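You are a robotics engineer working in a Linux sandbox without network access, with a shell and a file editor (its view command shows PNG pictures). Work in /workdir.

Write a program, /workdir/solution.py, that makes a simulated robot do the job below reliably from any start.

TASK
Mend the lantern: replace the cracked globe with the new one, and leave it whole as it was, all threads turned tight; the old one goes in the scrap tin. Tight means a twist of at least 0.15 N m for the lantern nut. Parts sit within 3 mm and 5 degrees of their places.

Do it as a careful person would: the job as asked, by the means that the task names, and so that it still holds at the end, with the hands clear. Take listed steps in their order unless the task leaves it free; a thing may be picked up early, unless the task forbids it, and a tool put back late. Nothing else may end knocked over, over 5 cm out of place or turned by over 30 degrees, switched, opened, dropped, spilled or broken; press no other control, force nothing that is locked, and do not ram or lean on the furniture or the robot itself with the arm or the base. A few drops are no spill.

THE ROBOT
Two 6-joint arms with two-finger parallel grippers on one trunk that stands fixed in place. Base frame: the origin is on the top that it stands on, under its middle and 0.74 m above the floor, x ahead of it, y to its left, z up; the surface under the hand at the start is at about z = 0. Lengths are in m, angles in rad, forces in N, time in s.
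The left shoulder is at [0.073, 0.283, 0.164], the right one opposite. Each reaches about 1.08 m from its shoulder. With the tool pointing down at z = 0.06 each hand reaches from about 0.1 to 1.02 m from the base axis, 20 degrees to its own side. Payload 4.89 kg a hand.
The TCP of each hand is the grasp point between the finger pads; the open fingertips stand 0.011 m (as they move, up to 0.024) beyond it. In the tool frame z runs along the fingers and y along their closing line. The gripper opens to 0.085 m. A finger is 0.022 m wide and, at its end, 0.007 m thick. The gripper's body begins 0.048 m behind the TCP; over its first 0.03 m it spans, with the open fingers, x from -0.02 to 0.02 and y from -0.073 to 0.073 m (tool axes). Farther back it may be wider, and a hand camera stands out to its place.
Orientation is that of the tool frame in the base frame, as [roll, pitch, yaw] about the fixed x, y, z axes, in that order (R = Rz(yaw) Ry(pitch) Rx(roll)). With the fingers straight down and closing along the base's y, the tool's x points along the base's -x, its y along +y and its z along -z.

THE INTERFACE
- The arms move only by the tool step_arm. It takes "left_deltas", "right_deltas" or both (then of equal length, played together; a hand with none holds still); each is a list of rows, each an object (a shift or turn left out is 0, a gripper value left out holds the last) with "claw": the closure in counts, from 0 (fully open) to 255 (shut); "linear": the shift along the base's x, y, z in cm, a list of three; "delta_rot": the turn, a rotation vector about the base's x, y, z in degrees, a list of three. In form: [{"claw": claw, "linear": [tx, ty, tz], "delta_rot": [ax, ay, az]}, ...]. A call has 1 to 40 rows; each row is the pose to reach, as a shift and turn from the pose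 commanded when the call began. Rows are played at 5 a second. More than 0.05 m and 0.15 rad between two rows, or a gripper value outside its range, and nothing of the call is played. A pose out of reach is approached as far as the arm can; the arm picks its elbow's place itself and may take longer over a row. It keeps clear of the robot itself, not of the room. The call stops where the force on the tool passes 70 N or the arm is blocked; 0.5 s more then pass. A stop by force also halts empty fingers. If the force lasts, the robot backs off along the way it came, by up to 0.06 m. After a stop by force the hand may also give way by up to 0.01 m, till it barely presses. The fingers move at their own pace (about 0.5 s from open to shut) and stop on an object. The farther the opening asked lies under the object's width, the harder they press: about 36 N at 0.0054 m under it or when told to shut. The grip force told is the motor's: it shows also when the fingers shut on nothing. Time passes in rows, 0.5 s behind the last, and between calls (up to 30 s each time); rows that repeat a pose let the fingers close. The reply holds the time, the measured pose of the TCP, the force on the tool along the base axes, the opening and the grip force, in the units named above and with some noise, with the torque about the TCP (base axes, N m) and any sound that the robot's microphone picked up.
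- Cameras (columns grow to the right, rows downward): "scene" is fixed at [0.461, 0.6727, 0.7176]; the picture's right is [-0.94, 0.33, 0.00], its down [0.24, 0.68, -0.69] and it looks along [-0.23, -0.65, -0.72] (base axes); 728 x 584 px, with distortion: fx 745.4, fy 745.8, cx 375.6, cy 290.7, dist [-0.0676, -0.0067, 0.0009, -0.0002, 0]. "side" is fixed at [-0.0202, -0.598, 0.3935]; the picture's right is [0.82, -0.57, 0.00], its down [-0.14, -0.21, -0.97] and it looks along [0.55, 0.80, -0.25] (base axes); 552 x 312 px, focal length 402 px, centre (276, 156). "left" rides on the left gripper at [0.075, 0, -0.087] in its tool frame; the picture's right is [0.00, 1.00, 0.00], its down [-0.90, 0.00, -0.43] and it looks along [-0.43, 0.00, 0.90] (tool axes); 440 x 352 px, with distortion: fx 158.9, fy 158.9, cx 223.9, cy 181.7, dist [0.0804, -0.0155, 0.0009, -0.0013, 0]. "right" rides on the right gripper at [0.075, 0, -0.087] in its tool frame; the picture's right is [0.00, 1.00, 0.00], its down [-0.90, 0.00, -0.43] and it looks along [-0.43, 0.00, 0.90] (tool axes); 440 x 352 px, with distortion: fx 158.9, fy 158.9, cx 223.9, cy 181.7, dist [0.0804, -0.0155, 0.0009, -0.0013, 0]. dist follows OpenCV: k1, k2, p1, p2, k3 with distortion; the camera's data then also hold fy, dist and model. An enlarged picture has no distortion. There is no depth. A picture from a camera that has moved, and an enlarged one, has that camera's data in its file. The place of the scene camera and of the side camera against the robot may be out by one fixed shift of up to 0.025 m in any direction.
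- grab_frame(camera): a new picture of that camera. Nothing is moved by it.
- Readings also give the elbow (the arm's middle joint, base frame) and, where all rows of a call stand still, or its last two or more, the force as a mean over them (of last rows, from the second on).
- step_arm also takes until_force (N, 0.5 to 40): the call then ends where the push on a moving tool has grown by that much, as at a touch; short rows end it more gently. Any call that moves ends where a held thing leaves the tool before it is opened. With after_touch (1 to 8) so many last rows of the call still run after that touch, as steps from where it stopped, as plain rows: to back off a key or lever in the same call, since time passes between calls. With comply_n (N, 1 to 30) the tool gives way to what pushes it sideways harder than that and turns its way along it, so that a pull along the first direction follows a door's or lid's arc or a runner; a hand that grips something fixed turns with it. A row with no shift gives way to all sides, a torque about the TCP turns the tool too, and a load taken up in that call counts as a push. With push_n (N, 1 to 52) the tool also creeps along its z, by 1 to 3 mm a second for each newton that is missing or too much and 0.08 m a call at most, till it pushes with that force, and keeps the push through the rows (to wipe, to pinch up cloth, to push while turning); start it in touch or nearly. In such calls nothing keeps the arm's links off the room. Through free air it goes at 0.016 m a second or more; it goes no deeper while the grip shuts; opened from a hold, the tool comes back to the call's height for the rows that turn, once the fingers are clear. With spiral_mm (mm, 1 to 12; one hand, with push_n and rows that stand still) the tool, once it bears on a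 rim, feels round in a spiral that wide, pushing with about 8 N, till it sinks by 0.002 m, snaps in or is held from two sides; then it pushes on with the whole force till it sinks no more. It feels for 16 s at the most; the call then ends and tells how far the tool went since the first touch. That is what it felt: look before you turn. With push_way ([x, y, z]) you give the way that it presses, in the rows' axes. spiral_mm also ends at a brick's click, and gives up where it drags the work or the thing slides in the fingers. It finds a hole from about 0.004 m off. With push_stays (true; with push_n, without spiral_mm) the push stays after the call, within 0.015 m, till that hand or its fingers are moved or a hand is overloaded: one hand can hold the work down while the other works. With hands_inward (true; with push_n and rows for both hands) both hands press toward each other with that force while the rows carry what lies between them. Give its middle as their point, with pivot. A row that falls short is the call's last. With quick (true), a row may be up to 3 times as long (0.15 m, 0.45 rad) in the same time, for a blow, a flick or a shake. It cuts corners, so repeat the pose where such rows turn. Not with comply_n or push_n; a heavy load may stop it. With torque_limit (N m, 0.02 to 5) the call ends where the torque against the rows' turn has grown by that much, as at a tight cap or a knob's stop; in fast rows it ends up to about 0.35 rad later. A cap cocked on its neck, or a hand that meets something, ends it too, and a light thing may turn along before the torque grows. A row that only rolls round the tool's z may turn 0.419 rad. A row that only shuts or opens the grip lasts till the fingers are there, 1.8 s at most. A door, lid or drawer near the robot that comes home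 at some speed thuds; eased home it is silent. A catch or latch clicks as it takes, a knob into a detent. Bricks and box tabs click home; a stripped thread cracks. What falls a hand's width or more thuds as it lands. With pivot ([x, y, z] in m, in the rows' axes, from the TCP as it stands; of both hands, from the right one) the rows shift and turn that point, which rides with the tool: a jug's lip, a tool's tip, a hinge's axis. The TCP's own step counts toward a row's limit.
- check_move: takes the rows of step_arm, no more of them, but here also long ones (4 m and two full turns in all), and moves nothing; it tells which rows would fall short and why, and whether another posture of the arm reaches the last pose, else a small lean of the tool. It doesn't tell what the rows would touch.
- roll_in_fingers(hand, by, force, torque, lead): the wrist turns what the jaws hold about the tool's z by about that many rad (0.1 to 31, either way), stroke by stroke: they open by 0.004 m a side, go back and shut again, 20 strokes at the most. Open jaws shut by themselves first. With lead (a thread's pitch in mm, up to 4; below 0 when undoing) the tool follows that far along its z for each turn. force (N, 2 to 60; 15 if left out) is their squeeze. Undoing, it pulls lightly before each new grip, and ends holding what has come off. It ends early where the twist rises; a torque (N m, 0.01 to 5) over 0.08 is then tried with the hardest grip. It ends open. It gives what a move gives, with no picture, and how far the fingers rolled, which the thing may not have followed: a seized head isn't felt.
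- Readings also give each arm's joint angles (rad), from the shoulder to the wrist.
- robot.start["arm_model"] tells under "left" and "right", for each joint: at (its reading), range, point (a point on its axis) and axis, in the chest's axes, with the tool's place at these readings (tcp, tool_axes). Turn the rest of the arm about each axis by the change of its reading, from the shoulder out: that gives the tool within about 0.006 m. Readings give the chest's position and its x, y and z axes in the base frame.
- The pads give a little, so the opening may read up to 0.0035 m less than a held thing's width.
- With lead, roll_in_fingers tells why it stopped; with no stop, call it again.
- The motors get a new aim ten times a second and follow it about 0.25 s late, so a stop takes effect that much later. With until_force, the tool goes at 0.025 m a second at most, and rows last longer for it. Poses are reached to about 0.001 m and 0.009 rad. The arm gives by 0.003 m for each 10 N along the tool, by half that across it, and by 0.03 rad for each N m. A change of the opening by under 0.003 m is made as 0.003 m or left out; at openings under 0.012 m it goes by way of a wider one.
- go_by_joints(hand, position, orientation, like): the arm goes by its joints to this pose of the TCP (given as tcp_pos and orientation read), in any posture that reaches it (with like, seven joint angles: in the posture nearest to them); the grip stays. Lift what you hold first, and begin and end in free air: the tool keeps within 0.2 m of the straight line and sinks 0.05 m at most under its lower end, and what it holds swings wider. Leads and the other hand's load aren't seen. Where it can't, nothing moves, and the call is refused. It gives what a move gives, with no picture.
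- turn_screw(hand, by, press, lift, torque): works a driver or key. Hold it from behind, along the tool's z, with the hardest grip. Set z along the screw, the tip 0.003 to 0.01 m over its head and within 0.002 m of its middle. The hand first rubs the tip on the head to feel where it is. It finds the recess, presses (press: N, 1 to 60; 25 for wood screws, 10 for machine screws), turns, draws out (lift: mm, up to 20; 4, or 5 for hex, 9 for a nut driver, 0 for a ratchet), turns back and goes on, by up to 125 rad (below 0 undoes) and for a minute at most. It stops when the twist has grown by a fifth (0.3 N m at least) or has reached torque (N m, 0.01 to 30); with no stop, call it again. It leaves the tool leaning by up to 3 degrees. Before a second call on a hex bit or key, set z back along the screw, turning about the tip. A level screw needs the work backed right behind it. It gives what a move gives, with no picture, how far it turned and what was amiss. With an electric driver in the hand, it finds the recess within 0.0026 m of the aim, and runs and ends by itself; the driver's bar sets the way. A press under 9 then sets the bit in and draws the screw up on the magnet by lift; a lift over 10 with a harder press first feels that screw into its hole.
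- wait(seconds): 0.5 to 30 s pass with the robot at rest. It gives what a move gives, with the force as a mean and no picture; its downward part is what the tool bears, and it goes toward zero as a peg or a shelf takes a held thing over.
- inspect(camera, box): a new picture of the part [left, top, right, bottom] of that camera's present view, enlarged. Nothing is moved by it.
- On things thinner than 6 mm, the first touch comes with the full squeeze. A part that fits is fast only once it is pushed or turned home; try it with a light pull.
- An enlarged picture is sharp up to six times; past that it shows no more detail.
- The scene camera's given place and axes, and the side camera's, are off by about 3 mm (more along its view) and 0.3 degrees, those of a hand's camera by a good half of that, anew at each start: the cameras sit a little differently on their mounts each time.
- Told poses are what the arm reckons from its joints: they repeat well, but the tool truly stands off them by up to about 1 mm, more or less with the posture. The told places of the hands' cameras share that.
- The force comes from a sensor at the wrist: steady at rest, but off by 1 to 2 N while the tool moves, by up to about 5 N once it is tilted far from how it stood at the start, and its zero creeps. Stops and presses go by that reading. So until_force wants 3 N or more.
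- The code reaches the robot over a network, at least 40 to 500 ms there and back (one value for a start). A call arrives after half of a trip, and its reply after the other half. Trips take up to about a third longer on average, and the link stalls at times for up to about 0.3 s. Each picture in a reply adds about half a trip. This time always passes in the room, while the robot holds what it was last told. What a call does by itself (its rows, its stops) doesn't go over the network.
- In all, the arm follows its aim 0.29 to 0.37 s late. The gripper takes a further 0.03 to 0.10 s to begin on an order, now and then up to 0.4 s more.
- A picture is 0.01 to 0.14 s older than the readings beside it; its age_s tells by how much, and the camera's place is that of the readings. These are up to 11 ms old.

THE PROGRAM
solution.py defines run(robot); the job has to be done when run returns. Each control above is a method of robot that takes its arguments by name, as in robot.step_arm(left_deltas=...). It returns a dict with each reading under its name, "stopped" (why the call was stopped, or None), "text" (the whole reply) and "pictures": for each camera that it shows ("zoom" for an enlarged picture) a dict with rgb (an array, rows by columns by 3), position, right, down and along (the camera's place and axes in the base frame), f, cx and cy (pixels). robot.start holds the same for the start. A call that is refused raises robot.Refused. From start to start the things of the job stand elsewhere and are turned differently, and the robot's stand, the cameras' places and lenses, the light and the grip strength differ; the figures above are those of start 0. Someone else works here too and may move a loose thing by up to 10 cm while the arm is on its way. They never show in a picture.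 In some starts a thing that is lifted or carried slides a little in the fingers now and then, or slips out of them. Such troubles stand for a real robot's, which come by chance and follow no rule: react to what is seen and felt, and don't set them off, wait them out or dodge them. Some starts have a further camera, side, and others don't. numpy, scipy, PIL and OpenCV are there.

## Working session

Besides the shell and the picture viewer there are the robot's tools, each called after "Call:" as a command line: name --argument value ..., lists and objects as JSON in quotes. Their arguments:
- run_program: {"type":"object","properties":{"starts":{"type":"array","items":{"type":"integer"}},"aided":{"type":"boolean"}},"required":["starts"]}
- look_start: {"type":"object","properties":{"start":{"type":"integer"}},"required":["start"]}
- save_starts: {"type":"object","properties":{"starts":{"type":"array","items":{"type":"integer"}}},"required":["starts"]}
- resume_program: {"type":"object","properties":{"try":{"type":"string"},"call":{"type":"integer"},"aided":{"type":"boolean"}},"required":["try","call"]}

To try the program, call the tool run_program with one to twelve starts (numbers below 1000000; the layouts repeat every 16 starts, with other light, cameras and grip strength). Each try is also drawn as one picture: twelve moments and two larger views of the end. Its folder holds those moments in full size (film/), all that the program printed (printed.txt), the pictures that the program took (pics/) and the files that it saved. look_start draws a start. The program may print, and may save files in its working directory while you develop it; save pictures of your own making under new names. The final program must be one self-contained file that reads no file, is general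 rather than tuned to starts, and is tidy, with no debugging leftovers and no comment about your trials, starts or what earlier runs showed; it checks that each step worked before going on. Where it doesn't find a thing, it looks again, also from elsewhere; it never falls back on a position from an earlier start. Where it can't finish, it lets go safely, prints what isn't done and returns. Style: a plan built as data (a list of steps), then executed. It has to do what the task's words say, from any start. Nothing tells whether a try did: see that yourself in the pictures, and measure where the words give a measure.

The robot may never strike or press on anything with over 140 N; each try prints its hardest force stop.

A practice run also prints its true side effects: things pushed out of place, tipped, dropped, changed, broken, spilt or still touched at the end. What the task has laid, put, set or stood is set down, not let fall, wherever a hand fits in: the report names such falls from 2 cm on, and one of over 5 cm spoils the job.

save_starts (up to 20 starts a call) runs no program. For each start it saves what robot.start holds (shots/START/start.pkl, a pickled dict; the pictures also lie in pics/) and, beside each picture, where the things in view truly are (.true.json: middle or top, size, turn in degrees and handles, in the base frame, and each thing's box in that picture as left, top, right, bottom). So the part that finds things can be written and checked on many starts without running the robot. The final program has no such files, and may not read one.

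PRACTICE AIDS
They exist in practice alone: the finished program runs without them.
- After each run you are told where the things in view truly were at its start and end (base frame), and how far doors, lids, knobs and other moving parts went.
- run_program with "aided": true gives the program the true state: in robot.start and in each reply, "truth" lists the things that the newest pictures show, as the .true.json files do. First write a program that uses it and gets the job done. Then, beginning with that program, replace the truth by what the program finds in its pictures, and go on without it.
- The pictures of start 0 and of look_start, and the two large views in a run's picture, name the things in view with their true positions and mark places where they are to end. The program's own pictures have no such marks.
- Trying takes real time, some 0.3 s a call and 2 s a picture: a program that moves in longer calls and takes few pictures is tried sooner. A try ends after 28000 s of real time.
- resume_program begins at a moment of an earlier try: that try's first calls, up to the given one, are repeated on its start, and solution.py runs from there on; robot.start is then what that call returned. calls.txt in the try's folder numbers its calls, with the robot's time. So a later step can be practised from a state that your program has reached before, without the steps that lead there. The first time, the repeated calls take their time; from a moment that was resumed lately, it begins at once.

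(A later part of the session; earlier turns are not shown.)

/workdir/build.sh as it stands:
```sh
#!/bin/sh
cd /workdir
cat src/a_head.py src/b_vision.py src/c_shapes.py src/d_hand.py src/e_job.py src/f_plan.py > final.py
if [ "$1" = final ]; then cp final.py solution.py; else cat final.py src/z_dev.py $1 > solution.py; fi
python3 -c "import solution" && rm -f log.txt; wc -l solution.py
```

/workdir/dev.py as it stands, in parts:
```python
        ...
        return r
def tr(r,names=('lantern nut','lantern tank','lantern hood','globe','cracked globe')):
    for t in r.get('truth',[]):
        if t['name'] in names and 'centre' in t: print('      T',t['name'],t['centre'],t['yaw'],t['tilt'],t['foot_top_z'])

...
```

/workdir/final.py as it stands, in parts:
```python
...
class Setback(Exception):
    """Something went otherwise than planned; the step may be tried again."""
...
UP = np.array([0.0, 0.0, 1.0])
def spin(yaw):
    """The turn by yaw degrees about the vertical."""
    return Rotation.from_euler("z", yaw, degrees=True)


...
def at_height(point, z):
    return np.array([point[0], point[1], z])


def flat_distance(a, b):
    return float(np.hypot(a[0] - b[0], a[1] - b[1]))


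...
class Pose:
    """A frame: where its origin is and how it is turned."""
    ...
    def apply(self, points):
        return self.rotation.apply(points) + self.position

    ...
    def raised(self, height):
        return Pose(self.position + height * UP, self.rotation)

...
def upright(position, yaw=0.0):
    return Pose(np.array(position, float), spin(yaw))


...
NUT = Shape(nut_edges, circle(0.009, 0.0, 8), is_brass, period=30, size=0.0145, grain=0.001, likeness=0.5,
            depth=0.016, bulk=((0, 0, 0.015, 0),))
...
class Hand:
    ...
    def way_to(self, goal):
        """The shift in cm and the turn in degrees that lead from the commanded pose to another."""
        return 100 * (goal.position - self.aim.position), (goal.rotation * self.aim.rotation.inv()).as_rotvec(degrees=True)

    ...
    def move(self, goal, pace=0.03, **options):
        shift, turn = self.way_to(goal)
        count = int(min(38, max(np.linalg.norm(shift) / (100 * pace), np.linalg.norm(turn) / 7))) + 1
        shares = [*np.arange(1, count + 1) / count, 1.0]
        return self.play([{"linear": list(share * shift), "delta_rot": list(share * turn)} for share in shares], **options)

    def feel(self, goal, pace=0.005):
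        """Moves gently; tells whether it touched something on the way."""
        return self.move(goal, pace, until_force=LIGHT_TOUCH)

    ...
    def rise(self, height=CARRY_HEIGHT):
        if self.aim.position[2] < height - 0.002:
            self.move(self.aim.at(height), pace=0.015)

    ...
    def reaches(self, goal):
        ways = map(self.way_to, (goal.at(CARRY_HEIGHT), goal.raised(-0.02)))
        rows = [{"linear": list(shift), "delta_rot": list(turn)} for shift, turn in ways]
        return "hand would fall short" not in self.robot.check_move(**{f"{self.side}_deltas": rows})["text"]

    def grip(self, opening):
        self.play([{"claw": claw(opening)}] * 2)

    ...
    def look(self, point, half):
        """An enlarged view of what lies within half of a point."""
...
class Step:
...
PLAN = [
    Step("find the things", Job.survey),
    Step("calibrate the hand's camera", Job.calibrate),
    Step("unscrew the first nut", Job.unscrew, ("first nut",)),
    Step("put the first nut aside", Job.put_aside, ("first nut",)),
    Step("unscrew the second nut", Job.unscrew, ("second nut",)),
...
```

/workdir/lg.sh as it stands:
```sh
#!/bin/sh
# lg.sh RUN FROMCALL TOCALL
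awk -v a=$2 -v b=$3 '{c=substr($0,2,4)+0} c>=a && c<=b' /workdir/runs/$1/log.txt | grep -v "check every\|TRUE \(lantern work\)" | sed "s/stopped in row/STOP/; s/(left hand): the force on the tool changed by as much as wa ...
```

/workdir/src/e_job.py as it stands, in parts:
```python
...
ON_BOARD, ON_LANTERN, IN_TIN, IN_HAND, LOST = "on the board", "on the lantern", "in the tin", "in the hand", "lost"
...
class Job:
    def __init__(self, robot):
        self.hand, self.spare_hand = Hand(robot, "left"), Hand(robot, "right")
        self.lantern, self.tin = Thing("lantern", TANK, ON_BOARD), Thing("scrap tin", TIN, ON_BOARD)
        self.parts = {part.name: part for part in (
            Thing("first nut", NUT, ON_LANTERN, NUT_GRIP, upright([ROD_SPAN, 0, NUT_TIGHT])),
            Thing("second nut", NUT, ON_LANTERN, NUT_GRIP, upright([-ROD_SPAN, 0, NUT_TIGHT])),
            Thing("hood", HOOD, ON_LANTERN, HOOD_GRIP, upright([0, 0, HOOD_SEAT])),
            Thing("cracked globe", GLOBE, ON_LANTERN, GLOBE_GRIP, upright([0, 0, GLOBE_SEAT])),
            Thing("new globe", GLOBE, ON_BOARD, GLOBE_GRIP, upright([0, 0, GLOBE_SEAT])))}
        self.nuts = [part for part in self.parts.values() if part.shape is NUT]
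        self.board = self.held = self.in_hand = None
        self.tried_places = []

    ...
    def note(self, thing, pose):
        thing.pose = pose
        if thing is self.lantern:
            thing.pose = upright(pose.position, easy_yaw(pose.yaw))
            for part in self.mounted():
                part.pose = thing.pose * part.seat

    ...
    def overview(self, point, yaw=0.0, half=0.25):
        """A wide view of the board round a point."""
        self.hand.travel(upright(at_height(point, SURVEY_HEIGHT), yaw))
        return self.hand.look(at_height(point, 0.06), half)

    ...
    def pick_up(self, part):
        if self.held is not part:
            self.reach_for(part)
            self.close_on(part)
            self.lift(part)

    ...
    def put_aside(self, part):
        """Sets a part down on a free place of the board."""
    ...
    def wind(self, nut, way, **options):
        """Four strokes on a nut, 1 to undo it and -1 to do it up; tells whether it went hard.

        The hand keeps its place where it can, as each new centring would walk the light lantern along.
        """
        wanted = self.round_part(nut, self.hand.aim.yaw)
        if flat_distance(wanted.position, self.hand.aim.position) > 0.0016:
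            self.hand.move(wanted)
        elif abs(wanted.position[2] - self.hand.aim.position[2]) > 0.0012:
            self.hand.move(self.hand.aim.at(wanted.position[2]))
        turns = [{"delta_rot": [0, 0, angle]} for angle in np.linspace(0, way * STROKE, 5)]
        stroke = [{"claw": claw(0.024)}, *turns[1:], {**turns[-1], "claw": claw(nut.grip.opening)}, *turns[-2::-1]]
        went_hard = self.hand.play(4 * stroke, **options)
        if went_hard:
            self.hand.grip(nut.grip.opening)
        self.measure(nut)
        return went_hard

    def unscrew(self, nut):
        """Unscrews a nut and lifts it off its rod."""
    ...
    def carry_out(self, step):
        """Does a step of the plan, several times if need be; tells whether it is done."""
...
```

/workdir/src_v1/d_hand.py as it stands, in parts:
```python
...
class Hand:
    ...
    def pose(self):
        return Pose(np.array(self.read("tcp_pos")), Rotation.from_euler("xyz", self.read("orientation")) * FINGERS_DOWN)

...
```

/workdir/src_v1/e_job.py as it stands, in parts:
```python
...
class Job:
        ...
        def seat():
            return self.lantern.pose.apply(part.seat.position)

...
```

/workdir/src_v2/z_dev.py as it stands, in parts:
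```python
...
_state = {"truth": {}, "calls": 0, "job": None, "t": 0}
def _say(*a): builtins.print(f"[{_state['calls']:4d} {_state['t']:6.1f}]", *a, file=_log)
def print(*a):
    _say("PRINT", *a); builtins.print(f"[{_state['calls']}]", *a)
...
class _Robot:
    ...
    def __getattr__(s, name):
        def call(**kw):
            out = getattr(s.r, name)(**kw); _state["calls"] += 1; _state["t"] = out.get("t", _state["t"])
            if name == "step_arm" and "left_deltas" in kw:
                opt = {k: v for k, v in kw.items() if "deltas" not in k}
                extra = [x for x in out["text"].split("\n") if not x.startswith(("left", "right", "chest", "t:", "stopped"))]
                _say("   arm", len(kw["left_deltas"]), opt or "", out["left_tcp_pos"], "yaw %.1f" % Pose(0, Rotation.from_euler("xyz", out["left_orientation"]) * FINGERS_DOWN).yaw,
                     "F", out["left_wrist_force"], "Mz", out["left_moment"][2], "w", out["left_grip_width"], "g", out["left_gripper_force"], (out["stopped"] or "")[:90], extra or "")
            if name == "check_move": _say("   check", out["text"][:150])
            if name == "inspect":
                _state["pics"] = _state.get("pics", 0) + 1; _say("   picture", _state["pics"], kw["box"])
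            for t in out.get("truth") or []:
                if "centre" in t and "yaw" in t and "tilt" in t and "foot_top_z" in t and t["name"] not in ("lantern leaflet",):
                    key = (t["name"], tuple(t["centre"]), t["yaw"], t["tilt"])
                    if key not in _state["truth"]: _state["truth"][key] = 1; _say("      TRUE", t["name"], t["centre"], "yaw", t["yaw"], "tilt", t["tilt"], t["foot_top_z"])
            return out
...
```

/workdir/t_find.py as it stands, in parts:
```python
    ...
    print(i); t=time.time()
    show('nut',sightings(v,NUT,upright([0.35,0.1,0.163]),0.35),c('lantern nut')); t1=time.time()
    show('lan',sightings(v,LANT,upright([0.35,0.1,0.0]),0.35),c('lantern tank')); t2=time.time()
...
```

```bash
cd /workdir && cat > x_drop.py <<'EOF'
_rng = np.random.default_rng(int(time.time()))
_names = {"first nut": "lantern nut", "second nut": "lantern nut", "hood": "lantern hood", "cracked globe": "cracked globe", "new globe": "globe"}
_last = {}
def _watch(r):
    class W:
        start = r.start; Refused = r.Refused
        def __getattr__(s, name):
            def call(**kw):
                out = getattr(r, name)(**kw)
                if name == "inspect": _last["truth"] = out.get("truth")
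                return out
            return call
    return W()
def _drop(job, part, lean):
    hand = job.hand
    way = spin(_rng.uniform(0, 360))
    start = hand.aim
    height = _rng.uniform(0.03, 0.14)
    hand.move(start.raised(min(height, 0.05) - 0.015), pace=0.015)
    goal = Pose(start.position + height * UP + way.apply([_rng.uniform(0, 0.006), 0, 0]), Rotation.from_rotvec(way.apply([0, lean, 0]), degrees=True) * start.rotation)
    hand.move(goal, pace=0.015)
    _say("DROP", part.name, height, lean)
    hand.grip(min(0.085, part.grip.width + 0.01)); job.held = None
    hand.robot.wait(seconds=3)
    hand.move(upright(at_height(hand.aim.position, max(0.3, hand.aim.position[2])), hand.aim.yaw))
    return start.position
def _record(job, part, near, known):
    hand = job.hand
    for point in (near, (0.36, 0.3), (0.36, -0.1)):
        job.overview(point, 0, 0.25); n = _state["pics"]
        c = [t for t in _last["truth"] if t["name"] == _names[part.name] and "tilt" in t and all(np.linalg.norm(np.array(t["centre"]) - k) > 0.006 for k in known)]
        if c: break
    else:
        builtins.print("REC", part.name, "not seen"); return None
    t = c[0]; c = np.array(t["centre"]); pics = [n]
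    if not (flat_distance(c, job.lantern.pose.apply(part.seat.position)) < 0.003 and t["tilt"] < 2 and abs(t["foot_top_z"][0] - (part.seat.position[2] - part.shape.depth)) < 0.008):
        for yaw, off, h in ((-45, 0.075, 0.27), (-45, 0.0, 0.27), (-110, 0.0, 0.27)):
            goal = upright(at_height(c, h), yaw) * upright([off, 0, 0])
            if "hand would fall short" in hand.robot.check_move(left_deltas=[dict(zip(("linear", "delta_rot"), map(list, hand.way_to(goal))))])["text"]: continue
            hand.move(goal); hand.look(c, part.shape.size + 0.05); pics.append(_state["pics"])
        seated = False
    else: seated = True
    _say("REC", repr(dict(part=part.name, centre=t["centre"], yaw=t["yaw"], tilt=t["tilt"], z=t["foot_top_z"], pics=pics, seated=seated, lantern=[float(x) for x in job.lantern.pose.position[:2]] + [job.lantern.pose.yaw])))
    builtins.print("REC", part.name, t["centre"], t["tilt"], "seated" if seated else "", "moved %.3f" % flat_distance(c, near))
    return c, seated
def run(robot):
    try:
        job = Job(_watch(_Robot(robot))); hand = job.hand
        for step in PLAN[:2]: job.carry_out(step)
        def lift(part, turn=0.0):
            out = hand.aim.raised(part.grip.entry + 0.008)
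            if hand.feel(Pose(out.position, spin(turn) * out.rotation), pace=0.002):
                job.held = None; raise Setback("stuck")
            part.place = IN_HAND
        job.lift = lift
        pickle.dump(dict(mount=hand.mount_error, camera=(hand.camera.position, hand.camera.rotation), board=(job.board.pose.position, job.board.pose.yaw, job.board.half), tin=(job.tin.pose.position, job.tin.pose.yaw)), open("state_02.pkl", "wb"))
        known = [job.nuts[1].pose.position - [0, 0, 0.008]]
        for name in ("first nut", "second nut", "hood", "cracked globe", "new globe"):
            part = job.parts[name]
            if name == "cracked globe" and blocked: continue
            for k in range(3):
                if not job.carry_out(Step("take", Job.unscrew if part.shape is NUT else Job.pick_up, (name,))): return
                near = _drop(job, part, _rng.uniform(0, 4) + 8 * k + (20 * _rng.random() if name == "new globe" else 0))
                got = _record(job, part, near, known if part.shape is NUT else [])
                if not got: return
                if not got[1]: break
                part.place = ON_LANTERN; job.note(job.lantern, job.lantern.pose)
            else:
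                if part.shape is NUT: job.unscrew(part)
                job.pick_up(part); hand.rise(); job.put_aside(part); got = (part.pose.position - [0, 0, 0.008], False)
            part.place = "gone"
            if part.shape is NUT: known = [got[0]]
            blocked = got[0][2] > 0.12
            if blocked and part.shape is NUT: return
    except Exception as e: _say(traceback.format_exc()); builtins.print("ERR", e)
EOF
./build.sh x_drop.py
```

```text
1301 solution.py
```

Call:
run_program --starts '[0,1,2,3,5,6,7,8,9,10]' --aided true

```text
start 0: the program ran to its end; ended at 510 s after 245 calls; force stops 0; side effects: lantern nut1 was dropped, not set down; lantern nut2 was dropped, not set down; lantern hood was dropped, not set down; picture: runs/016_start0/film.png
truly, at the start (base frame, m): lantern tank middle [0.344, 0.1, 0.086], turned -87.0 degrees; globe middle [0.353, 0.223, 0.057], turned -146.0 degrees; lantern hood middle [0.344, 0.1, 0.17], turned -87.0 degrees; lantern nut middle [0.341, 0.148, 0.155], turned -87.0 degrees; lantern nut middle [0.346, 0.052, 0.155], turned -87.0 degrees; cracked globe middle [0.344, 0.1, 0.097], turned -87.0 degrees; scrap tin top [0.331, -0.097, 0.016], turned -89.0 degrees; lantern leaflet middle [0.586, 0.045, 0.133], turned -94.0 degrees; left sixth garden window middle [0.83, -0.118, 0.229], turned to 0.0 degrees (shut 0.0, open 70.0); right fifth garden window middle [0.83, 0.468, 0.229], turned to 0.0 degrees (shut 0.0, open 70.0); scrap tin middle [0.331, -0.097, 0.025], turned -89.0 degrees; lantern work board middle [0.307, 0.112, 0.006], turned -89.0 degrees
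truly, at the end (base frame, m): lantern tank middle [0.392, 0.144, 0.086], turned 1.0 degrees; globe middle [0.352, 0.228, 0.057], turned -143.0 degrees; lantern hood middle [0.396, 0.154, 0.176], turned -2.0 degrees; lantern nut middle [0.246, 0.261, 0.025], turned -41.0 degrees; lantern nut middle [0.475, 0.036, 0.008], turned 106.0 degrees; cracked globe middle [0.392, 0.144, 0.097], turned -1.0 degrees; scrap tin top [0.331, -0.097, 0.016], turned -89.0 degrees; lantern work board middle [0.307, 0.112, 0.006], turned -89.0 degrees; lantern leaflet middle [0.588, 0.046, 0.133], turned -94.0 degrees; scrap tin middle [0.331, -0.097, 0.025], turned -89.0 degrees; right sixth garden window middle [0.83, -0.632, 0.229], turned to 0.0 degrees (shut 0.0, open 70.0)
truly, parts that move: left sixth garden window turns from 0 (shut) to 70 (open) degrees: 0 at the start, 0 to 0 on the way, 0 at the end; right fifth garden window turns from 0 (shut) to 70 (open) degrees: 0 at the start, 0 to 0 on the way, 0 at the end; right sixth garden window turns from 0 (shut) to 70 (open) degrees: 0 at the start, 0 to 0 on the way, 0 at the end
REC first nut [0.475, 0.036, 0.008] 0  moved 0.130
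REC second nut [0.341, 0.148, 0.162] 0 seated moved 0.000
[152] Trying to take: stuck.
REC second nut [0.246, 0.261, 0.025] 90  moved 0.151
REC hood [0.396, 0.154, 0.176] 21  moved 0.010
ERR stopped in row 4 (left hand): the held thing left the tool

start 1: the program ran to its end; ended at 370 s after 144 calls; force stops 0; side effects: none; picture: runs/016_start1/film.png
truly, at the start (base frame, m): lantern tank middle [0.373, -0.008, 0.086], turned -110.0 degrees; globe middle [0.404, 0.181, 0.057], turned -8.0 degrees; lantern hood middle [0.373, -0.008, 0.17], turned -110.0 degrees; lantern nut middle [0.389, 0.037, 0.155], turned -110.0 degrees; lantern nut middle [0.357, -0.054, 0.155], turned -110.0 degrees; cracked globe middle [0.373, -0.008, 0.097], turned -110.0 degrees; scrap tin top [0.358, -0.173, 0.016], turned -93.0 degrees; scrap tin middle [0.358, -0.173, 0.025], turned -93.0 degrees; lantern leaflet middle [0.655, -0.049, 0.133], turned -87.0 degrees; right fifth garden window middle [0.88, 0.418, 0.229], turned to 0.0 degrees (shut 0.0, open 70.0); left sixth garden window middle [0.88, -0.168, 0.229], turned to 0.0 degrees (shut 0.0, open 70.0); lantern work board middle [0.35, 0.038, 0.006], turned -93.0 degrees
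truly, at the end (base frame, m): lantern tank middle [0.373, -0.009, 0.086], turned -109.0 degrees; globe middle [0.404, 0.181, 0.057], turned -8.0 degrees; lantern hood middle [0.373, -0.01, 0.17], turned -109.0 degrees; lantern nut middle [0.392, 0.019, 0.161], turned 3.0 degrees; lantern nut middle [0.39, -0.161, 0.024], turned -167.0 degrees; cracked globe middle [0.373, -0.009, 0.097], turned -110.0 degrees; scrap tin top [0.358, -0.173, 0.016], turned -93.0 degrees; lantern work board middle [0.35, 0.038, 0.006], turned -93.0 degrees; scrap tin middle [0.358, -0.173, 0.025], turned -93.0 degrees; lantern leaflet middle [0.655, -0.049, 0.133], turned -87.0 degrees
truly, parts that move: right fifth garden window turns from 0 (shut) to 70 (open) degrees: 0 at the start, 0 to 0 on the way, 0 at the end; left sixth garden window turns from 0 (shut) to 70 (open) degrees: 0 at the start, 0 to 0 on the way, 0 at the end
REC first nut [0.39, -0.161, 0.024] 0  moved 0.111
REC second nut [0.392, 0.019, 0.161] 90  moved 0.017

start 2: the program ran to its end; ended at 512 s after 274 calls; force stops 0; side effects: lantern old was dropped, not set down; lantern hood was dropped, not set down; lantern nut1 was dropped, not set down; lantern nut2 was dropped, not set down; picture: runs/016_start2/film.png
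truly, at the start (base frame, m): lantern tank middle [0.341, 0.049, 0.086], turned -119.0 degrees; globe middle [0.391, 0.187, 0.057], turned 105.0 degrees; lantern hood middle [0.341, 0.049, 0.17], turned -119.0 degrees; lantern nut middle [0.364, 0.091, 0.155], turned -119.0 degrees; lantern nut middle [0.317, 0.007, 0.155], turned -119.0 degrees; cracked globe middle [0.341, 0.049, 0.097], turned -119.0 degrees; scrap tin top [0.321, -0.147, 0.016], turned -92.0 degrees; left sixth garden window middle [0.83, -0.118, 0.229], turned to 0.0 degrees (shut 0.0, open 70.0); lantern leaflet middle [0.599, 0.096, 0.133], turned -91.0 degrees; scrap tin middle [0.321, -0.147, 0.025], turned -92.0 degrees; right fifth garden window middle [0.83, 0.468, 0.229], turned to 0.0 degrees (shut 0.0, open 70.0)
truly, at the end (base frame, m): lantern tank middle [0.34, 0.048, 0.086], turned -118.0 degrees; globe middle [0.415, 0.115, 0.039], turned 23.0 degrees; lantern hood middle [0.107, 0.172, 0.024], turned -112.0 degrees; lantern nut middle [0.484, 0.023, 0.008], turned 140.0 degrees; lantern nut middle [0.479, -0.087, 0.008], turned 47.0 degrees; cracked globe middle [0.481, 0.066, 0.045], turned -46.0 degrees; scrap tin top [0.321, -0.147, 0.016], turned -92.0 degrees; lantern leaflet middle [0.604, 0.097, 0.133], turned -91.0 degrees; lantern work board middle [0.307, 0.063, 0.006], turned -92.0 degrees; scrap tin middle [0.321, -0.147, 0.025], turned -92.0 degrees; right sixth garden window middle [0.83, -0.632, 0.229], turned to 0.0 degrees (shut 0.0, open 70.0)
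truly, parts that move: left sixth garden window turns from 0 (shut) to 70 (open) degrees: 0 at the start, 0 to 0 on the way, 0 at the end; right fifth garden window turns from 0 (shut) to 70 (open) degrees: 0 at the start, 0 to 0 on the way, 0 at the end; right sixth garden window turns from 0 (shut) to 70 (open) degrees: 0 at the start, 0 to 0 on the way, 0 at the end
REC first nut [0.479, -0.087, 0.008] 0  moved 0.186
REC second nut [0.484, 0.023, 0.008] 0  moved 0.138
REC hood [0.341, 0.049, 0.17] 0 seated moved 0.000
REC hood [0.107, 0.172, 0.024] 109  moved 0.264
REC cracked globe [0.341, 0.049, 0.097] 0 seated moved 0.001
REC cracked globe [0.341, 0.049, 0.097] 0 seated moved 0.001
REC cracked globe [0.478, 0.069, 0.045] 180  moved 0.137
REC new globe [0.415, 0.115, 0.039] 90  moved 0.076

start 3: the program ran to its end; ended at 184 s after 76 calls; force stops 0; side effects: none; picture: runs/016_start3/film.png
truly, at the start (base frame, m): lantern tank middle [0.387, 0.216, 0.086], turned -105.0 degrees; globe middle [0.457, 0.345, 0.057], turned 139.0 degrees; lantern hood middle [0.387, 0.216, 0.17], turned -105.0 degrees; lantern nut middle [0.4, 0.262, 0.155], turned -105.0 degrees; lantern nut middle [0.375, 0.169, 0.155], turned -105.0 degrees; cracked globe middle [0.387, 0.216, 0.097], turned -105.0 degrees; scrap tin top [0.352, 0.014, 0.016], turned -14.0 degrees; lantern leaflet middle [0.646, 0.052, 0.133], turned -91.0 degrees; scrap tin middle [0.352, 0.014, 0.025], turned -14.0 degrees; lantern work board middle [0.355, 0.144, 0.006], turned -93.0 degrees; left sixth garden window middle [0.88, -0.068, 0.229], turned to 0.0 degrees (shut 0.0, open 70.0)
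truly, at the end (base frame, m): 
truly, parts that move: left sixth garden window turns from 0 (shut) to 70 (open) degrees: 0 at the start, 0 to 0 on the way, 0 at the end; right sixth garden window turns from 0 (shut) to 70 (open) degrees: 0 at the start, 0 to 0 on the way, 0 at the end
REC first nut not seen

start 5: the program ran to its end; ended at 587 s after 237 calls; force stops 0; side effects: lantern nut2 was dropped, not set down; lantern nut1 was dropped, not set down; lantern hood was dropped, not set down; picture: runs/016_start5/film.png
truly, at the start (base frame, m): lantern tank middle [0.354, 0.235, 0.086], turned -123.0 degrees; globe middle [0.353, 0.393, 0.057], turned -63.0 degrees; lantern hood middle [0.355, 0.235, 0.17], turned -123.0 degrees; lantern nut middle [0.38, 0.276, 0.155], turned -123.0 degrees; lantern nut middle [0.328, 0.195, 0.155], turned -123.0 degrees; cracked globe middle [0.354, 0.235, 0.097], turned -123.0 degrees; scrap tin top [0.384, -0.007, 0.016], turned -91.0 degrees; right sixth garden window middle [0.88, -0.482, 0.229], turned to 0.0 degrees (shut 0.0, open 70.0); left sixth garden window middle [0.88, 0.032, 0.229], turned to 0.0 degrees (shut 0.0, open 70.0); right fifth garden window middle [0.88, 0.618, 0.229], turned to 0.0 degrees (shut 0.0, open 70.0)
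truly, at the end (base frame, m): lantern tank middle [0.362, 0.22, 0.086], turned -105.0 degrees; globe middle [0.262, 0.351, 0.039], turned 146.0 degrees; lantern hood middle [0.362, 0.22, 0.17], turned -105.0 degrees; lantern nut middle [0.56, 0.377, 0.008], turned 7.0 degrees; lantern nut middle [0.403, 0.074, 0.025], turned -6.0 degrees; cracked globe middle [0.361, 0.221, 0.097], turned -100.0 degrees; scrap tin top [0.384, -0.014, 0.016], turned -89.0 degrees; lantern work board middle [0.366, 0.203, 0.006], turned -90.0 degrees; right sixth garden window middle [0.88, -0.482, 0.229], turned to 0.0 degrees (shut 0.0, open 70.0)
truly, parts that move: right sixth garden window turns from 0 (shut) to 70 (open) degrees: 0 at the start, 0 to 0 on the way, 0 at the end; left sixth garden window turns from 0 (shut) to 70 (open) degrees: 0 at the start, 0 to 0 on the way, 0 at the end; right fifth garden window turns from 0 (shut) to 70 (open) degrees: 0 at the start, 0 to 0 on the way, 0 at the end
REC first nut [0.403, 0.074, 0.025] 90  moved 0.142
REC second nut [0.379, 0.275, 0.162] 0 seated moved 0.001
REC second nut [0.56, 0.377, 0.008] 180  moved 0.216
REC hood [0.362, 0.22, 0.17] 0  moved 0.003
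REC new globe [0.256, 0.355, 0.039] 90  moved 0.104

start 6: the program ran to its end; ended at 633 s after 328 calls; force stops 0; side effects: lantern hood was dropped, not set down; lantern nut1 was dropped, not set down; lantern nut2 was dropped, not set down; picture: runs/016_start6/film.png
truly, at the start (base frame, m): lantern tank middle [0.268, 0.025, 0.086], turned -82.0 degrees; globe middle [0.385, 0.15, 0.057], turned 85.0 degrees; lantern hood middle [0.268, 0.025, 0.17], turned -82.0 degrees; lantern nut middle [0.261, 0.073, 0.155], turned -82.0 degrees; lantern nut middle [0.275, -0.022, 0.155], turned -82.0 degrees; cracked globe middle [0.268, 0.025, 0.097], turned -82.0 degrees; scrap tin top [0.336, -0.153, 0.016], turned -90.0 degrees; left sixth garden window middle [0.83, -0.119, 0.229], turned to 0.0 degrees (shut 0.0, open 70.0); lantern leaflet middle [0.594, 0.028, 0.133], turned -83.0 degrees; right fifth garden window middle [0.83, 0.468, 0.229], turned to 0.0 degrees (shut 0.0, open 70.0); lantern work board middle [0.315, 0.057, 0.006], turned -90.0 degrees
truly, at the end (base frame, m): lantern tank middle [0.268, 0.025, 0.086], turned -77.0 degrees; globe middle [0.384, 0.162, 0.057], turned 86.0 degrees; lantern hood middle [0.226, -0.03, 0.153], turned 2.0 degrees; lantern nut middle [0.206, 0.075, 0.02], turned -99.0 degrees; lantern nut middle [0.253, 0.229, 0.025], turned -58.0 degrees; cracked globe middle [0.269, 0.025, 0.097], turned -78.0 degrees; scrap tin top [0.336, -0.153, 0.016], turned -90.0 degrees; lantern work board middle [0.315, 0.057, 0.006], turned -90.0 degrees; lantern leaflet middle [0.594, 0.028, 0.133], turned -83.0 degrees; scrap tin middle [0.336, -0.153, 0.025], turned -90.0 degrees; right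 sixth garden window middle [0.83, -0.632, 0.229], turned to 0.0 degrees (shut 0.0, open 70.0)
truly, parts that move: left sixth garden window turns from 0 (shut) to 70 (open) degrees: 0 at the start, 0 to 0 on the way, 0 at the end; right fifth garden window turns from 0 (shut) to 70 (open) degrees: 0 at the start, 0 to 0 on the way, 0 at the end; right sixth garden window turns from 0 (shut) to 70 (open) degrees: 0 at the start, 0 to 0 on the way, 0 at the end
REC first nut [0.275, -0.023, 0.162] 0 seated moved 0.002
[95] Trying to take: stuck.
REC first nut [0.276, -0.023, 0.162] 0 seated moved 0.001
[149] Trying to take: stuck.
[174] Trying to take: stuck.
REC first nut [0.253, 0.229, 0.025] 90  moved 0.253
REC second nut [0.206, 0.075, 0.02] 180  moved 0.052
REC hood [0.226, -0.03, 0.154] 25  moved 0.069
REC new globe [0.384, 0.162, 0.057] 0  moved 0.011

start 7: the program ran to its end; ended at 531 s after 261 calls; force stops 0; side effects: lantern old was dropped, not set down; lantern nut1 was dropped, not set down; lantern nut2 was dropped, not set down; lantern hood was dropped, not set down; picture: runs/016_start7/film.png
truly, at the start (base frame, m): lantern tank middle [0.286, 0.122, 0.086], turned -106.0 degrees; globe middle [0.326, 0.256, 0.057], turned 73.0 degrees; lantern hood middle [0.286, 0.122, 0.17], turned -106.0 degrees; lantern nut middle [0.299, 0.168, 0.155], turned -106.0 degrees; lantern nut middle [0.272, 0.076, 0.155], turned -106.0 degrees; cracked globe middle [0.286, 0.122, 0.097], turned -106.0 degrees; scrap tin top [0.316, -0.108, 0.016], turned -92.0 degrees; left sixth garden window middle [0.83, -0.069, 0.229], turned to 0.0 degrees (shut 0.0, open 70.0); lantern leaflet middle [0.569, 0.179, 0.133], turned -92.0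 degrees; scrap tin middle [0.316, -0.108, 0.025], turned -92.0 degrees; lantern work board middle [0.304, 0.103, 0.006], turned -92.0 degrees
truly, at the end (base frame, m): lantern tank middle [0.286, 0.122, 0.086], turned -106.0 degrees; globe middle [0.367, 0.207, 0.063], turned 87.0 degrees; lantern hood middle [0.443, -0.011, 0.027], turned -61.0 degrees; lantern nut middle [0.346, 0.199, 0.02], turned 113.0 degrees; lantern nut middle [0.198, 0.05, 0.025], turned -41.0 degrees; cracked globe middle [0.442, 0.043, 0.046], turned -100.0 degrees; scrap tin top [0.316, -0.108, 0.016], turned -92.0 degrees; lantern leaflet middle [0.574, 0.18, 0.133], turned -91.0 degrees; lantern work board middle [0.304, 0.103, 0.006], turned -92.0 degrees; right sixth garden window middle [0.83, -0.582, 0.229], turned to 0.0 degrees (shut 0.0, open 70.0); scrap tin middle [0.316, -0.108, 0.025], turned -92.0 degrees
truly, parts that move: left sixth garden window turns from 0 (shut) to 70 (open) degrees: 0 at the start, 0 to 0 on the way, 0 at the end; right sixth garden window turns from 0 (shut) to 70 (open) degrees: 0 at the start, 0 to 0 on the way, 0 at the end
REC first nut [0.198, 0.05, 0.025] 90  moved 0.079
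REC second nut [0.346, 0.199, 0.02] 0  moved 0.057
REC hood [0.286, 0.122, 0.17] 0 seated moved 0.002
REC hood [0.286, 0.122, 0.17] 0 seated moved 0.001
REC hood [0.447, 0.015, 0.026] 158  moved 0.193
REC cracked globe [0.442, 0.044, 0.046] 100  moved 0.175
REC new globe [0.367, 0.207, 0.063] 19  moved 0.063

start 8: the program ran to its end; ended at 389 s after 173 calls; force stops 0; side effects: none; picture: runs/016_start8/film.png
truly, at the start (base frame, m): lantern tank middle [0.385, 0.051, 0.086], turned -110.0 degrees; globe middle [0.455, 0.203, 0.057], turned 18.0 degrees; lantern hood middle [0.385, 0.051, 0.17], turned -110.0 degrees; lantern nut middle [0.401, 0.096, 0.155], turned -110.0 degrees; lantern nut middle [0.369, 0.006, 0.155], turned -110.0 degrees; cracked globe middle [0.385, 0.051, 0.097], turned -110.0 degrees; scrap tin top [0.384, -0.208, 0.016], turned -90.0 degrees; right fifth garden window middle [0.88, 0.418, 0.229], turned to 0.0 degrees (shut 0.0, open 70.0); scrap tin middle [0.384, -0.208, 0.025], turned -90.0 degrees; lantern leaflet middle [0.626, -0.003, 0.133], turned -93.0 degrees; lantern work board middle [0.362, 0.002, 0.006], turned -90.0 degrees
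truly, at the end (base frame, m): lantern tank middle [0.345, 0.055, 0.086], turned -61.0 degrees; globe middle [0.455, 0.203, 0.057], turned 18.0 degrees; lantern hood middle [0.345, 0.055, 0.169], turned -61.0 degrees; lantern nut middle [0.321, 0.097, 0.155], turned -60.0 degrees; lantern nut middle [0.504, -0.072, 0.01], turned -110.0 degrees; cracked globe middle [0.345, 0.054, 0.097], turned -62.0 degrees; scrap tin top [0.384, -0.208, 0.016], turned -90.0 degrees; lantern work board middle [0.362, 0.002, 0.006], turned -90.0 degrees; lantern leaflet middle [0.627, -0.003, 0.133], turned -92.0 degrees; scrap tin middle [0.384, -0.208, 0.025], turned -90.0 degrees
truly, parts that move: right fifth garden window turns from 0 (shut) to 70 (open) degrees: 0 at the start, 0 to 0 on the way, 0 at the end
REC first nut [0.368, 0.005, 0.162] 0 seated moved 0.002
[97] Trying to take: stuck.
[126] Trying to take: stuck.
REC first nut [0.321, 0.097, 0.155] 0  moved 0.096

start 9: the program ran to its end; ended at 187 s after 82 calls; force stops 0; side effects: none; picture: runs/016_start9/film.png
truly, at the start (base frame, m): lantern tank middle [0.28, 0.09, 0.086], turned -75.0 degrees; globe middle [0.418, 0.149, 0.057], turned -121.0 degrees; lantern hood middle [0.28, 0.09, 0.17], turned -75.0 degrees; lantern nut middle [0.268, 0.137, 0.155], turned -75.0 degrees; lantern nut middle [0.293, 0.044, 0.155], turned -75.0 degrees; cracked globe middle [0.28, 0.09, 0.097], turned -75.0 degrees; scrap tin top [0.335, -0.121, 0.016], turned -89.0 degrees; lantern leaflet middle [0.595, 0.074, 0.133], turned -82.0 degrees; left sixth garden window middle [0.83, -0.119, 0.229], turned to 0.0 degrees (shut 0.0, open 70.0); right fifth garden window middle [0.83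, 0.468, 0.229], turned to 0.0 degrees (shut 0.0, open 70.0); scrap tin middle [0.335, -0.121, 0.025], turned -89.0 degrees; lantern work board middle [0.31, 0.089, 0.006], turned -89.0 degrees
truly, at the end (base frame, m): lantern tank middle [0.28, 0.09, 0.086], turned -75.0 degrees; globe middle [0.418, 0.149, 0.057], turned -121.0 degrees; lantern hood middle [0.28, 0.09, 0.17], turned -75.0 degrees; lantern nut middle [0.268, 0.136, 0.155], turned -75.0 degrees; lantern nut middle [0.297, 0.058, 0.161], turned 21.0 degrees; cracked globe middle [0.28, 0.09, 0.097], turned -75.0 degrees; scrap tin top [0.335, -0.121, 0.016], turned -89.0 degrees; lantern work board middle [0.31, 0.089, 0.006], turned -89.0 degrees; scrap tin middle [0.335, -0.121, 0.025], turned -89.0 degrees; lantern leaflet middle [0.595, 0.074, 0.133], turned -82.0 degrees; right sixth garden window middle [0.83, -0.632, 0.229], turned to 0.0 degrees (shut 0.0, open 70.0)
truly, parts that move: left sixth garden window turns from 0 (shut) to 70 (open) degrees: 0 at the start, 0 to 0 on the way, 0 at the end; right fifth garden window turns from 0 (shut) to 70 (open) degrees: 0 at the start, 0 to 0 on the way, 0 at the end; right sixth garden window turns from 0 (shut) to 70 (open) degrees: 0 at the start, 0 to 0 on the way, 0 at the end
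REC first nut [0.297, 0.058, 0.161] 90  moved 0.015

start 10: the program ran to its end; ended at 235 s after 83 calls; force stops 0; side effects: none; picture: runs/016_start10/film.png
truly, at the start (base frame, m): lantern tank middle [0.309, 0.091, 0.086], turned -120.0 degrees; globe middle [0.441, 0.058, 0.057], turned -94.0 degrees; lantern hood middle [0.309, 0.091, 0.17], turned -120.0 degrees; lantern nut middle [0.333, 0.133, 0.155], turned -120.0 degrees; lantern nut middle [0.285, 0.049, 0.155], turned -120.0 degrees; cracked globe middle [0.309, 0.091, 0.097], turned -120.0 degrees; scrap tin top [0.375, -0.112, 0.016], turned -90.0 degrees; lantern leaflet middle [0.625, 0.015, 0.133], turned -90.0 degrees; right fifth garden window middle [0.88, 0.518, 0.229], turned to 0.0 degrees (shut 0.0, open 70.0); left sixth garden window middle [0.88, -0.068, 0.229], turned to 0.0 degrees (shut 0.0, open 70.0); scrap tin middle [0.375, -0.112, 0.025], turned -90.0 degrees; lantern work board middle [0.356, 0.098, 0.006], turned -90.0 degrees
truly, at the end (base frame, m): lantern tank middle [0.308, 0.091, 0.086], turned -120.0 degrees; globe middle [0.441, 0.058, 0.057], turned -94.0 degrees; lantern hood middle [0.308, 0.091, 0.17], turned -120.0 degrees; lantern nut middle [0.332, 0.132, 0.155], turned -120.0 degrees; lantern nut middle [0.285, 0.065, 0.161], turned 144.0 degrees; cracked globe middle [0.308, 0.091, 0.097], turned -120.0 degrees; scrap tin top [0.375, -0.112, 0.016], turned -90.0 degrees; lantern work board middle [0.356, 0.098, 0.006], turned -90.0 degrees; scrap tin middle [0.375, -0.112, 0.025], turned -90.0 degrees; lantern leaflet middle [0.625, 0.015, 0.133], turned -90.0 degrees; right sixth garden window middle [0.88, -0.582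, 0.229], turned to 0.0 degrees (shut 0.0, open 70.0)
truly, parts that move: right fifth garden window turns from 0 (shut) to 70 (open) degrees: 0 at the start, 0 to 0 on the way, 0 at the end; left sixth garden window turns from 0 (shut) to 70 (open) degrees: 0 at the start, 0 to 0 on the way, 0 at the end; right sixth garden window turns from 0 (shut) to 70 (open) degrees: 0 at the start, 0 to 0 on the way, 0 at the end
REC first nut [0.285, 0.065, 0.161] 90  moved 0.015
```

```bash
cd /workdir && ./lg.sh 016_start8 66 130 | grep -v "picture\|spot\|TRUE \(cracked\|lantern hood\|scrap\|globe\)\|0.155\] yaw" | cut -c1-150
```

```text
[ 66 189.4] arm 2 [0.3689, 0.006, 0.1841] yaw -100.7 F [0.0, -0.3, -0.4] Mz -0.02 w 0.0287 g 34.1 
[ 67 189.4] TRUE lantern nut [0.368, 0.005, 0.161] yaw 128.0 tilt 0 [0.153, 0.17]
[ 67 189.4] close_on first nut -> None ([ 0.0007 0. -0.0149] y-26.6 t0.2)
[ 68 192.5] arm 9 uf [0.3685, 0.0051, 0.1981] yaw -73.2 F [0.1, 0.4, -0.6] Mz 0.0 w 0.0287 g 34.0 
[ 68 192.5] TRUE lantern nut [0.369, 0.005, 0.175] yaw 155.0 tilt 0 [0.167, 0.183]
[ 69 194.2] arm 4 [0.3683, 0.0055, 0.2332] yaw -73.2 F [0.7, 0.0, -1.4] Mz 0.0 w 0.0287 g 34.6 
[ 69 194.2] TRUE lantern nut [0.368, 0.005, 0.211] yaw 155.0 tilt 0 [0.203, 0.219]
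[ 70 195.9] arm 4 [0.369, 0.0057, 0.2775] yaw -73.2 F [-0.3, 0.4, -1.2] Mz -0.01 w 0.0287 g 34.2 
[ 70 195.9] TRUE lantern nut [0.369, 0.005, 0.255] yaw 155.0 tilt 0 [0.247, 0.263]
[ 70 195.9] DROP first nut 0.07899232795110739 0.3642644922404803
[ 71 197.4] arm 2 [0.369, 0.0056, 0.2774] yaw -73.2 F [-0.1, 0.5, -0.7] Mz -0.02 w 0.038 g 0.1 ['heard: thud']
[ 71 197.4] TRUE lantern nut [0.368, 0.005, 0.162] yaw 159.0 tilt 0 [0.154, 0.17]
[ 73 202.4] arm 2 [0.3687, 0.0057, 0.3005] yaw -73.2 F [0.1, -0.2, -0.6] Mz -0.02 w 0.038 g 0.1 
[ 74 205.7] arm 12 [0.3685, 0.0058, 0.38] yaw 0.2 F [0.1, 0.1, -0.7] Mz 0.0 w 0.038 g 0.1 
[ 75 205.7] REC {'part': 'first nut', 'centre': [0.368, 0.005, 0.162], 'yaw': 159.0, 'tilt': 0, 'z': [0.154, 0.17], 'pics': [25], 'seated': True, 'lan
[ 75 205.7] STEP take cpu 15
[ 76 210.4] arm 17 [0.3605, -0.0192, 0.2805] yaw -109.9 F [0.5, -0.2, 0.2] Mz 0.01 w 0.038 g 0.0 
[ 78 212.6] arm 4 [0.3681, 0.0052, 0.2389] yaw -109.8 F [0.5, 0.2, 0.1] Mz 0.0 w 0.038 g 0.1 
[ 79 213.8] arm 2 [0.368, 0.0052, 0.2388] yaw -109.8 F [0.6, -0.3, 0.2] Mz 0.0 w 0.038 g 0.1 
[ 81 215.8] arm 3 [0.368, 0.0053, 0.2286] yaw -96.8 F [0.2, -0.2, 0.1] Mz 0.01 w 0.038 g 0.1 
[ 82 218.7] arm 10 uf [0.3681, 0.005, 0.1838] yaw -96.8 F [0.2, -0.1, -0.5] Mz 0.0 w 0.038 g 0.0 
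[ 83 218.7] measure first nut -> None ([0.3687 0.006 0.1691] y-96.3 t0.0)
[ 84 220.4] arm 2 [0.368, 0.005, 0.1838] yaw -96.8 F [0.2, -0.1, -0.1] Mz -0.02 w 0.038 g 0.0 
[ 85 223.3] arm 10 [0.368, 0.0049, 0.1837] yaw -156.0 F [0.3, -0.1, 0.4] Mz 0.0 w 0.038 g 0.0 
[ 86 223.3] measure first nut -> None ([0.3684 0.0063 0.1694] y-96.2 t0.0)
[ 87 225.0] arm 2 [0.3679, 0.006, 0.1837] yaw -155.9 F [0.2, -0.2, 0.9] Mz 0.01 w 0.038 g 0.1 
[ 88 236.7] arm 40 [0.3686, 0.0058, 0.1834] yaw -155.9 F [0.7, 0.0, 0.0] Mz -0.02 w 0.0389 g 0.1 
[ 88 236.7] TRUE lantern tank [0.381, 0.056, 0.086] yaw -105.0 tilt 0 [0.012, 0.16]
[ 88 236.7] TRUE lantern nut [0.369, 0.009, 0.162] yaw 164.0 tilt 0 [0.154, 0.17]
[ 89 236.7] measure first nut -> None ([0.3692 0.0098 0.169 ] y-90.6 t0.0)
[ 90 238.4] arm 2 [0.3686, 0.0058, 0.1834] yaw -155.8 F [0.5, -0.1, -0.1] Mz -0.01 w 0.0389 g 0.1 
[ 91 238.4] measure first nut -> None ([0.3691 0.0098 0.169 ] y-90.6 t0.0)
[ 92 240.1] arm 2 [0.3691, 0.0091, 0.1832] yaw -155.8 F [1.1, -0.6, -0.1] Mz 0.02 w 0.0389 g 0.1 
[ 93 241.7] arm 2 [0.369, 0.0092, 0.1832] yaw -155.8 F [0.5, -0.3, 0.2] Mz 0.01 w 0.0287 g 34.4 
[ 93 241.7] TRUE lantern tank [0.381, 0.055, 0.086] yaw -105.0 tilt 0 [0.012, 0.16]
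[ 94 244.4] arm 9 [0.3688, 0.0096, 0.1832] yaw -101.6 F [1.2, 1.7, 0.0] Mz -0.52 w 0.0273 g 26.0 
[ 94 244.4] TRUE lantern tank [0.361, 0.057, 0.086] yaw -81.0 tilt 0 [0.012, 0.16]
[ 94 244.4] TRUE lantern nut [0.369, 0.01, 0.162] yaw -171.0 tilt 0 [0.153, 0.17]
[ 95 245.7] arm 2 [0.3689, 0.0096, 0.1832] yaw -101.5 F [1.3, 1.9, -0.1] Mz -0.45 w 0.0273 g 25.7 
[ 96 245.7] close_on first nut -> None ([-0.0001 0. -0.0141] y5.7 t0.2)
[ 97 247.2] arm 9 uf [0.3688, 0.0105, 0.1832] yaw -100.8 F [0.4, 2.4, 0.0] Mz 0.01 w 0.0267 g 25.9 STOP 2 
[ 97 247.2] TRUE lantern tank [0.358, 0.058, 0.086] yaw -77.0 tilt 0 [0.012, 0.16]
[ 97 247.2] TRUE lantern nut [0.348, 0.105, 0.156] yaw -77.0 tilt 0 [0.147, 0.164]
[ 97 247.2] TRUE lantern nut [0.369, 0.011, 0.161] yaw -170.0 tilt 0 [0.153, 0.17]
[ 97 247.2] PRINT Trying to take: stuck.
[ 98 248.4] arm 1 [0.3688, 0.0104, 0.1832] yaw -100.9 F [0.4, 2.4, -0.1] Mz 0.0 w 0.0267 g 25.9 
[ 99 249.9] arm 2 [0.3688, 0.0093, 0.1834] yaw -100.9 F [0.9, 0.4, -0.5] Mz -0.03 w 0.0391 g 0.1 
[ 99 249.9] TRUE lantern nut [0.369, 0.011, 0.162] yaw -170.0 tilt 0 [0.154, 0.17]
[ 100 252.0] arm 6 [0.3688, 0.0096, 0.2554] yaw -100.9 F [0.7, -0.4, -0.6] Mz -0.01 w 0.0391 g 0.1 
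[ 101 253.5] arm 3 [0.3591, -0.02, 0.2801] yaw -109.7 F [0.9, 0.5, -0.3] Mz 0.01 w 0.0391 g 0.2 
[ 103 258.2] arm 17 [0.3844, 0.0506, 0.3803] yaw 0.2 F [0.2, 0.5, 0.2] Mz -0.01 w 0.0391 g 0.0 
[ 104 258.2] search lantern -> None 
[ 105 263.8] arm 13 [0.3743, -0.0163, 0.2797] yaw -77.2 F [-0.1, 0.1, 0.1] Mz 0.0 w 0.0391 g 0.1 
[ 107 266.0] arm 4 [0.3688, 0.0108, 0.2387] yaw -77.2 F [0.4, 0.2, -0.3] Mz 0.01 w 0.0391 g 0.0 
[ 108 267.3] arm 2 [0.3688, 0.0108, 0.2386] yaw -77.2 F [0.1, 0.5, -0.2] Mz 0.01 w 0.0391 g 0.1 
[ 110 269.2] arm 3 [0.369, 0.0105, 0.2289] yaw -64.5 F [0.3, 0.6, 0.1] Mz -0.02 w 0.0391 g 0.0 
[ 111 272.3] arm 11 uf [0.3688, 0.0108, 0.1833] yaw -64.5 F [0.1, 0.2, 0.8] Mz 0.0 w 0.0391 g 0.0 
[ 112 272.3] measure first nut -> None ([0.3691 0.0118 0.1692] y-94.7 t0.0)
[ 113 274.0] arm 2 [0.3689, 0.0108, 0.1834] yaw -64.5 F [0.0, 0.4, 0.7] Mz 0.01 w 0.0391 g 0.0 
[ 114 276.9] arm 10 [0.3689, 0.0108, 0.1837] yaw -123.3 F [0.2, 0.2, -0.3] Mz -0.01 w 0.0391 g 0.0 
[ 115 276.9] measure first nut -> None ([0.3693 0.0117 0.1691] y-94.6 t0.0)
[ 116 278.6] arm 2 [0.3689, 0.0108, 0.1837] yaw -123.3 F [0.5, 0.4, 0.2] Mz -0.01 w 0.0391 g 0.0 
[ 117 290.3] arm 40 [0.3693, 0.0109, 0.1833] yaw -123.3 F [0.2, 0.0, 0.0] Mz 0.0 w 0.0383 g 0.1 
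[ 117 290.3] TRUE lantern nut [0.369, 0.011, 0.162] yaw -167.0 tilt 0 [0.154, 0.17]
[ 118 290.3] measure first nut -> None ([0.3693 0.0116 0.1691] y-122.5 t0.0)
[ 119 292.0] arm 2 [0.3692, 0.0109, 0.1833] yaw -123.3 F [-0.1, 0.0, 0.2] Mz 0.01 w 0.0383 g 0.0 
[ 120 292.0] measure first nut -> None ([0.3693 0.0116 0.169 ] y-122.7 t0.0)
[ 121 293.7] arm 2 [0.3692, 0.0109, 0.1833] yaw -123.3 F [0.2, 0.0, 0.0] Mz 0.01 w 0.0383 g 0.1 
[ 122 295.2] arm 2 [0.3692, 0.0109, 0.1834] yaw -123.3 F [0.3, 0.3, 0.1] Mz 0.0 w 0.0287 g 34.4 
[ 122 295.2] TRUE lantern nut [0.369, 0.011, 0.162] yaw -168.0 tilt 0 [0.154, 0.17]
[ 123 298.0] arm 9 [0.3688, 0.012, 0.1833] yaw -68.9 F [-0.8, 2.3, 0.1] Mz -0.35 w 0.0287 g 29.5 
[ 123 298.0] TRUE lantern tank [0.345, 0.055, 0.086] yaw -61.0 tilt 0 [0.012, 0.159]
[ 123 298.0] TRUE lantern nut [0.368, 0.013, 0.161] yaw -151.0 tilt 0 [0.153, 0.169]
[ 124 299.3] arm 2 [0.3689, 0.012, 0.1833] yaw -68.8 F [-1.0, 2.4, 0.2] Mz -0.34 w 0.0287 g 29.1 
[ 125 299.3] close_on first nut -> None ([-0.0012 0. -0.0141] y-66.7 t0.1)
[ 126 300.9] arm 9 uf [0.3695, 0.0113, 0.1832] yaw -66.3 F [0.5, 0.3, 0.5] Mz 0.0 w 0.0287 g 30.4 STOP 3 
[ 126 300.9] TRUE lantern nut [0.368, 0.013, 0.161] yaw -152.0 tilt 0 [0.153, 0.169]
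[ 126 300.9] PRINT Trying to take: stuck.
[ 127 302.1] arm 1 [0.3694, 0.0114, 0.1832] yaw -66.4 F [1.1, 0.2, 0.2] Mz -0.01 w 0.0287 g 30.2 
[ 128 303.6] arm 2 [0.3694, 0.0114, 0.1832] yaw -66.4 F [1.0, 0.6, 0.3] Mz -0.02 w 0.0409 g 0.0 
[ 129 305.7] arm 6 [0.3692, 0.0113, 0.2552] yaw -66.4 F [-0.1, 0.5, -0.1] Mz -0.01 w 0.0409 g 0.0 
[ 130 307.2] arm 3 [0.3745, -0.0153, 0.2798] yaw -77.1 F [0.4, 0.1, -0.4] Mz 0.0 w 0.0409 g 0.1 
```

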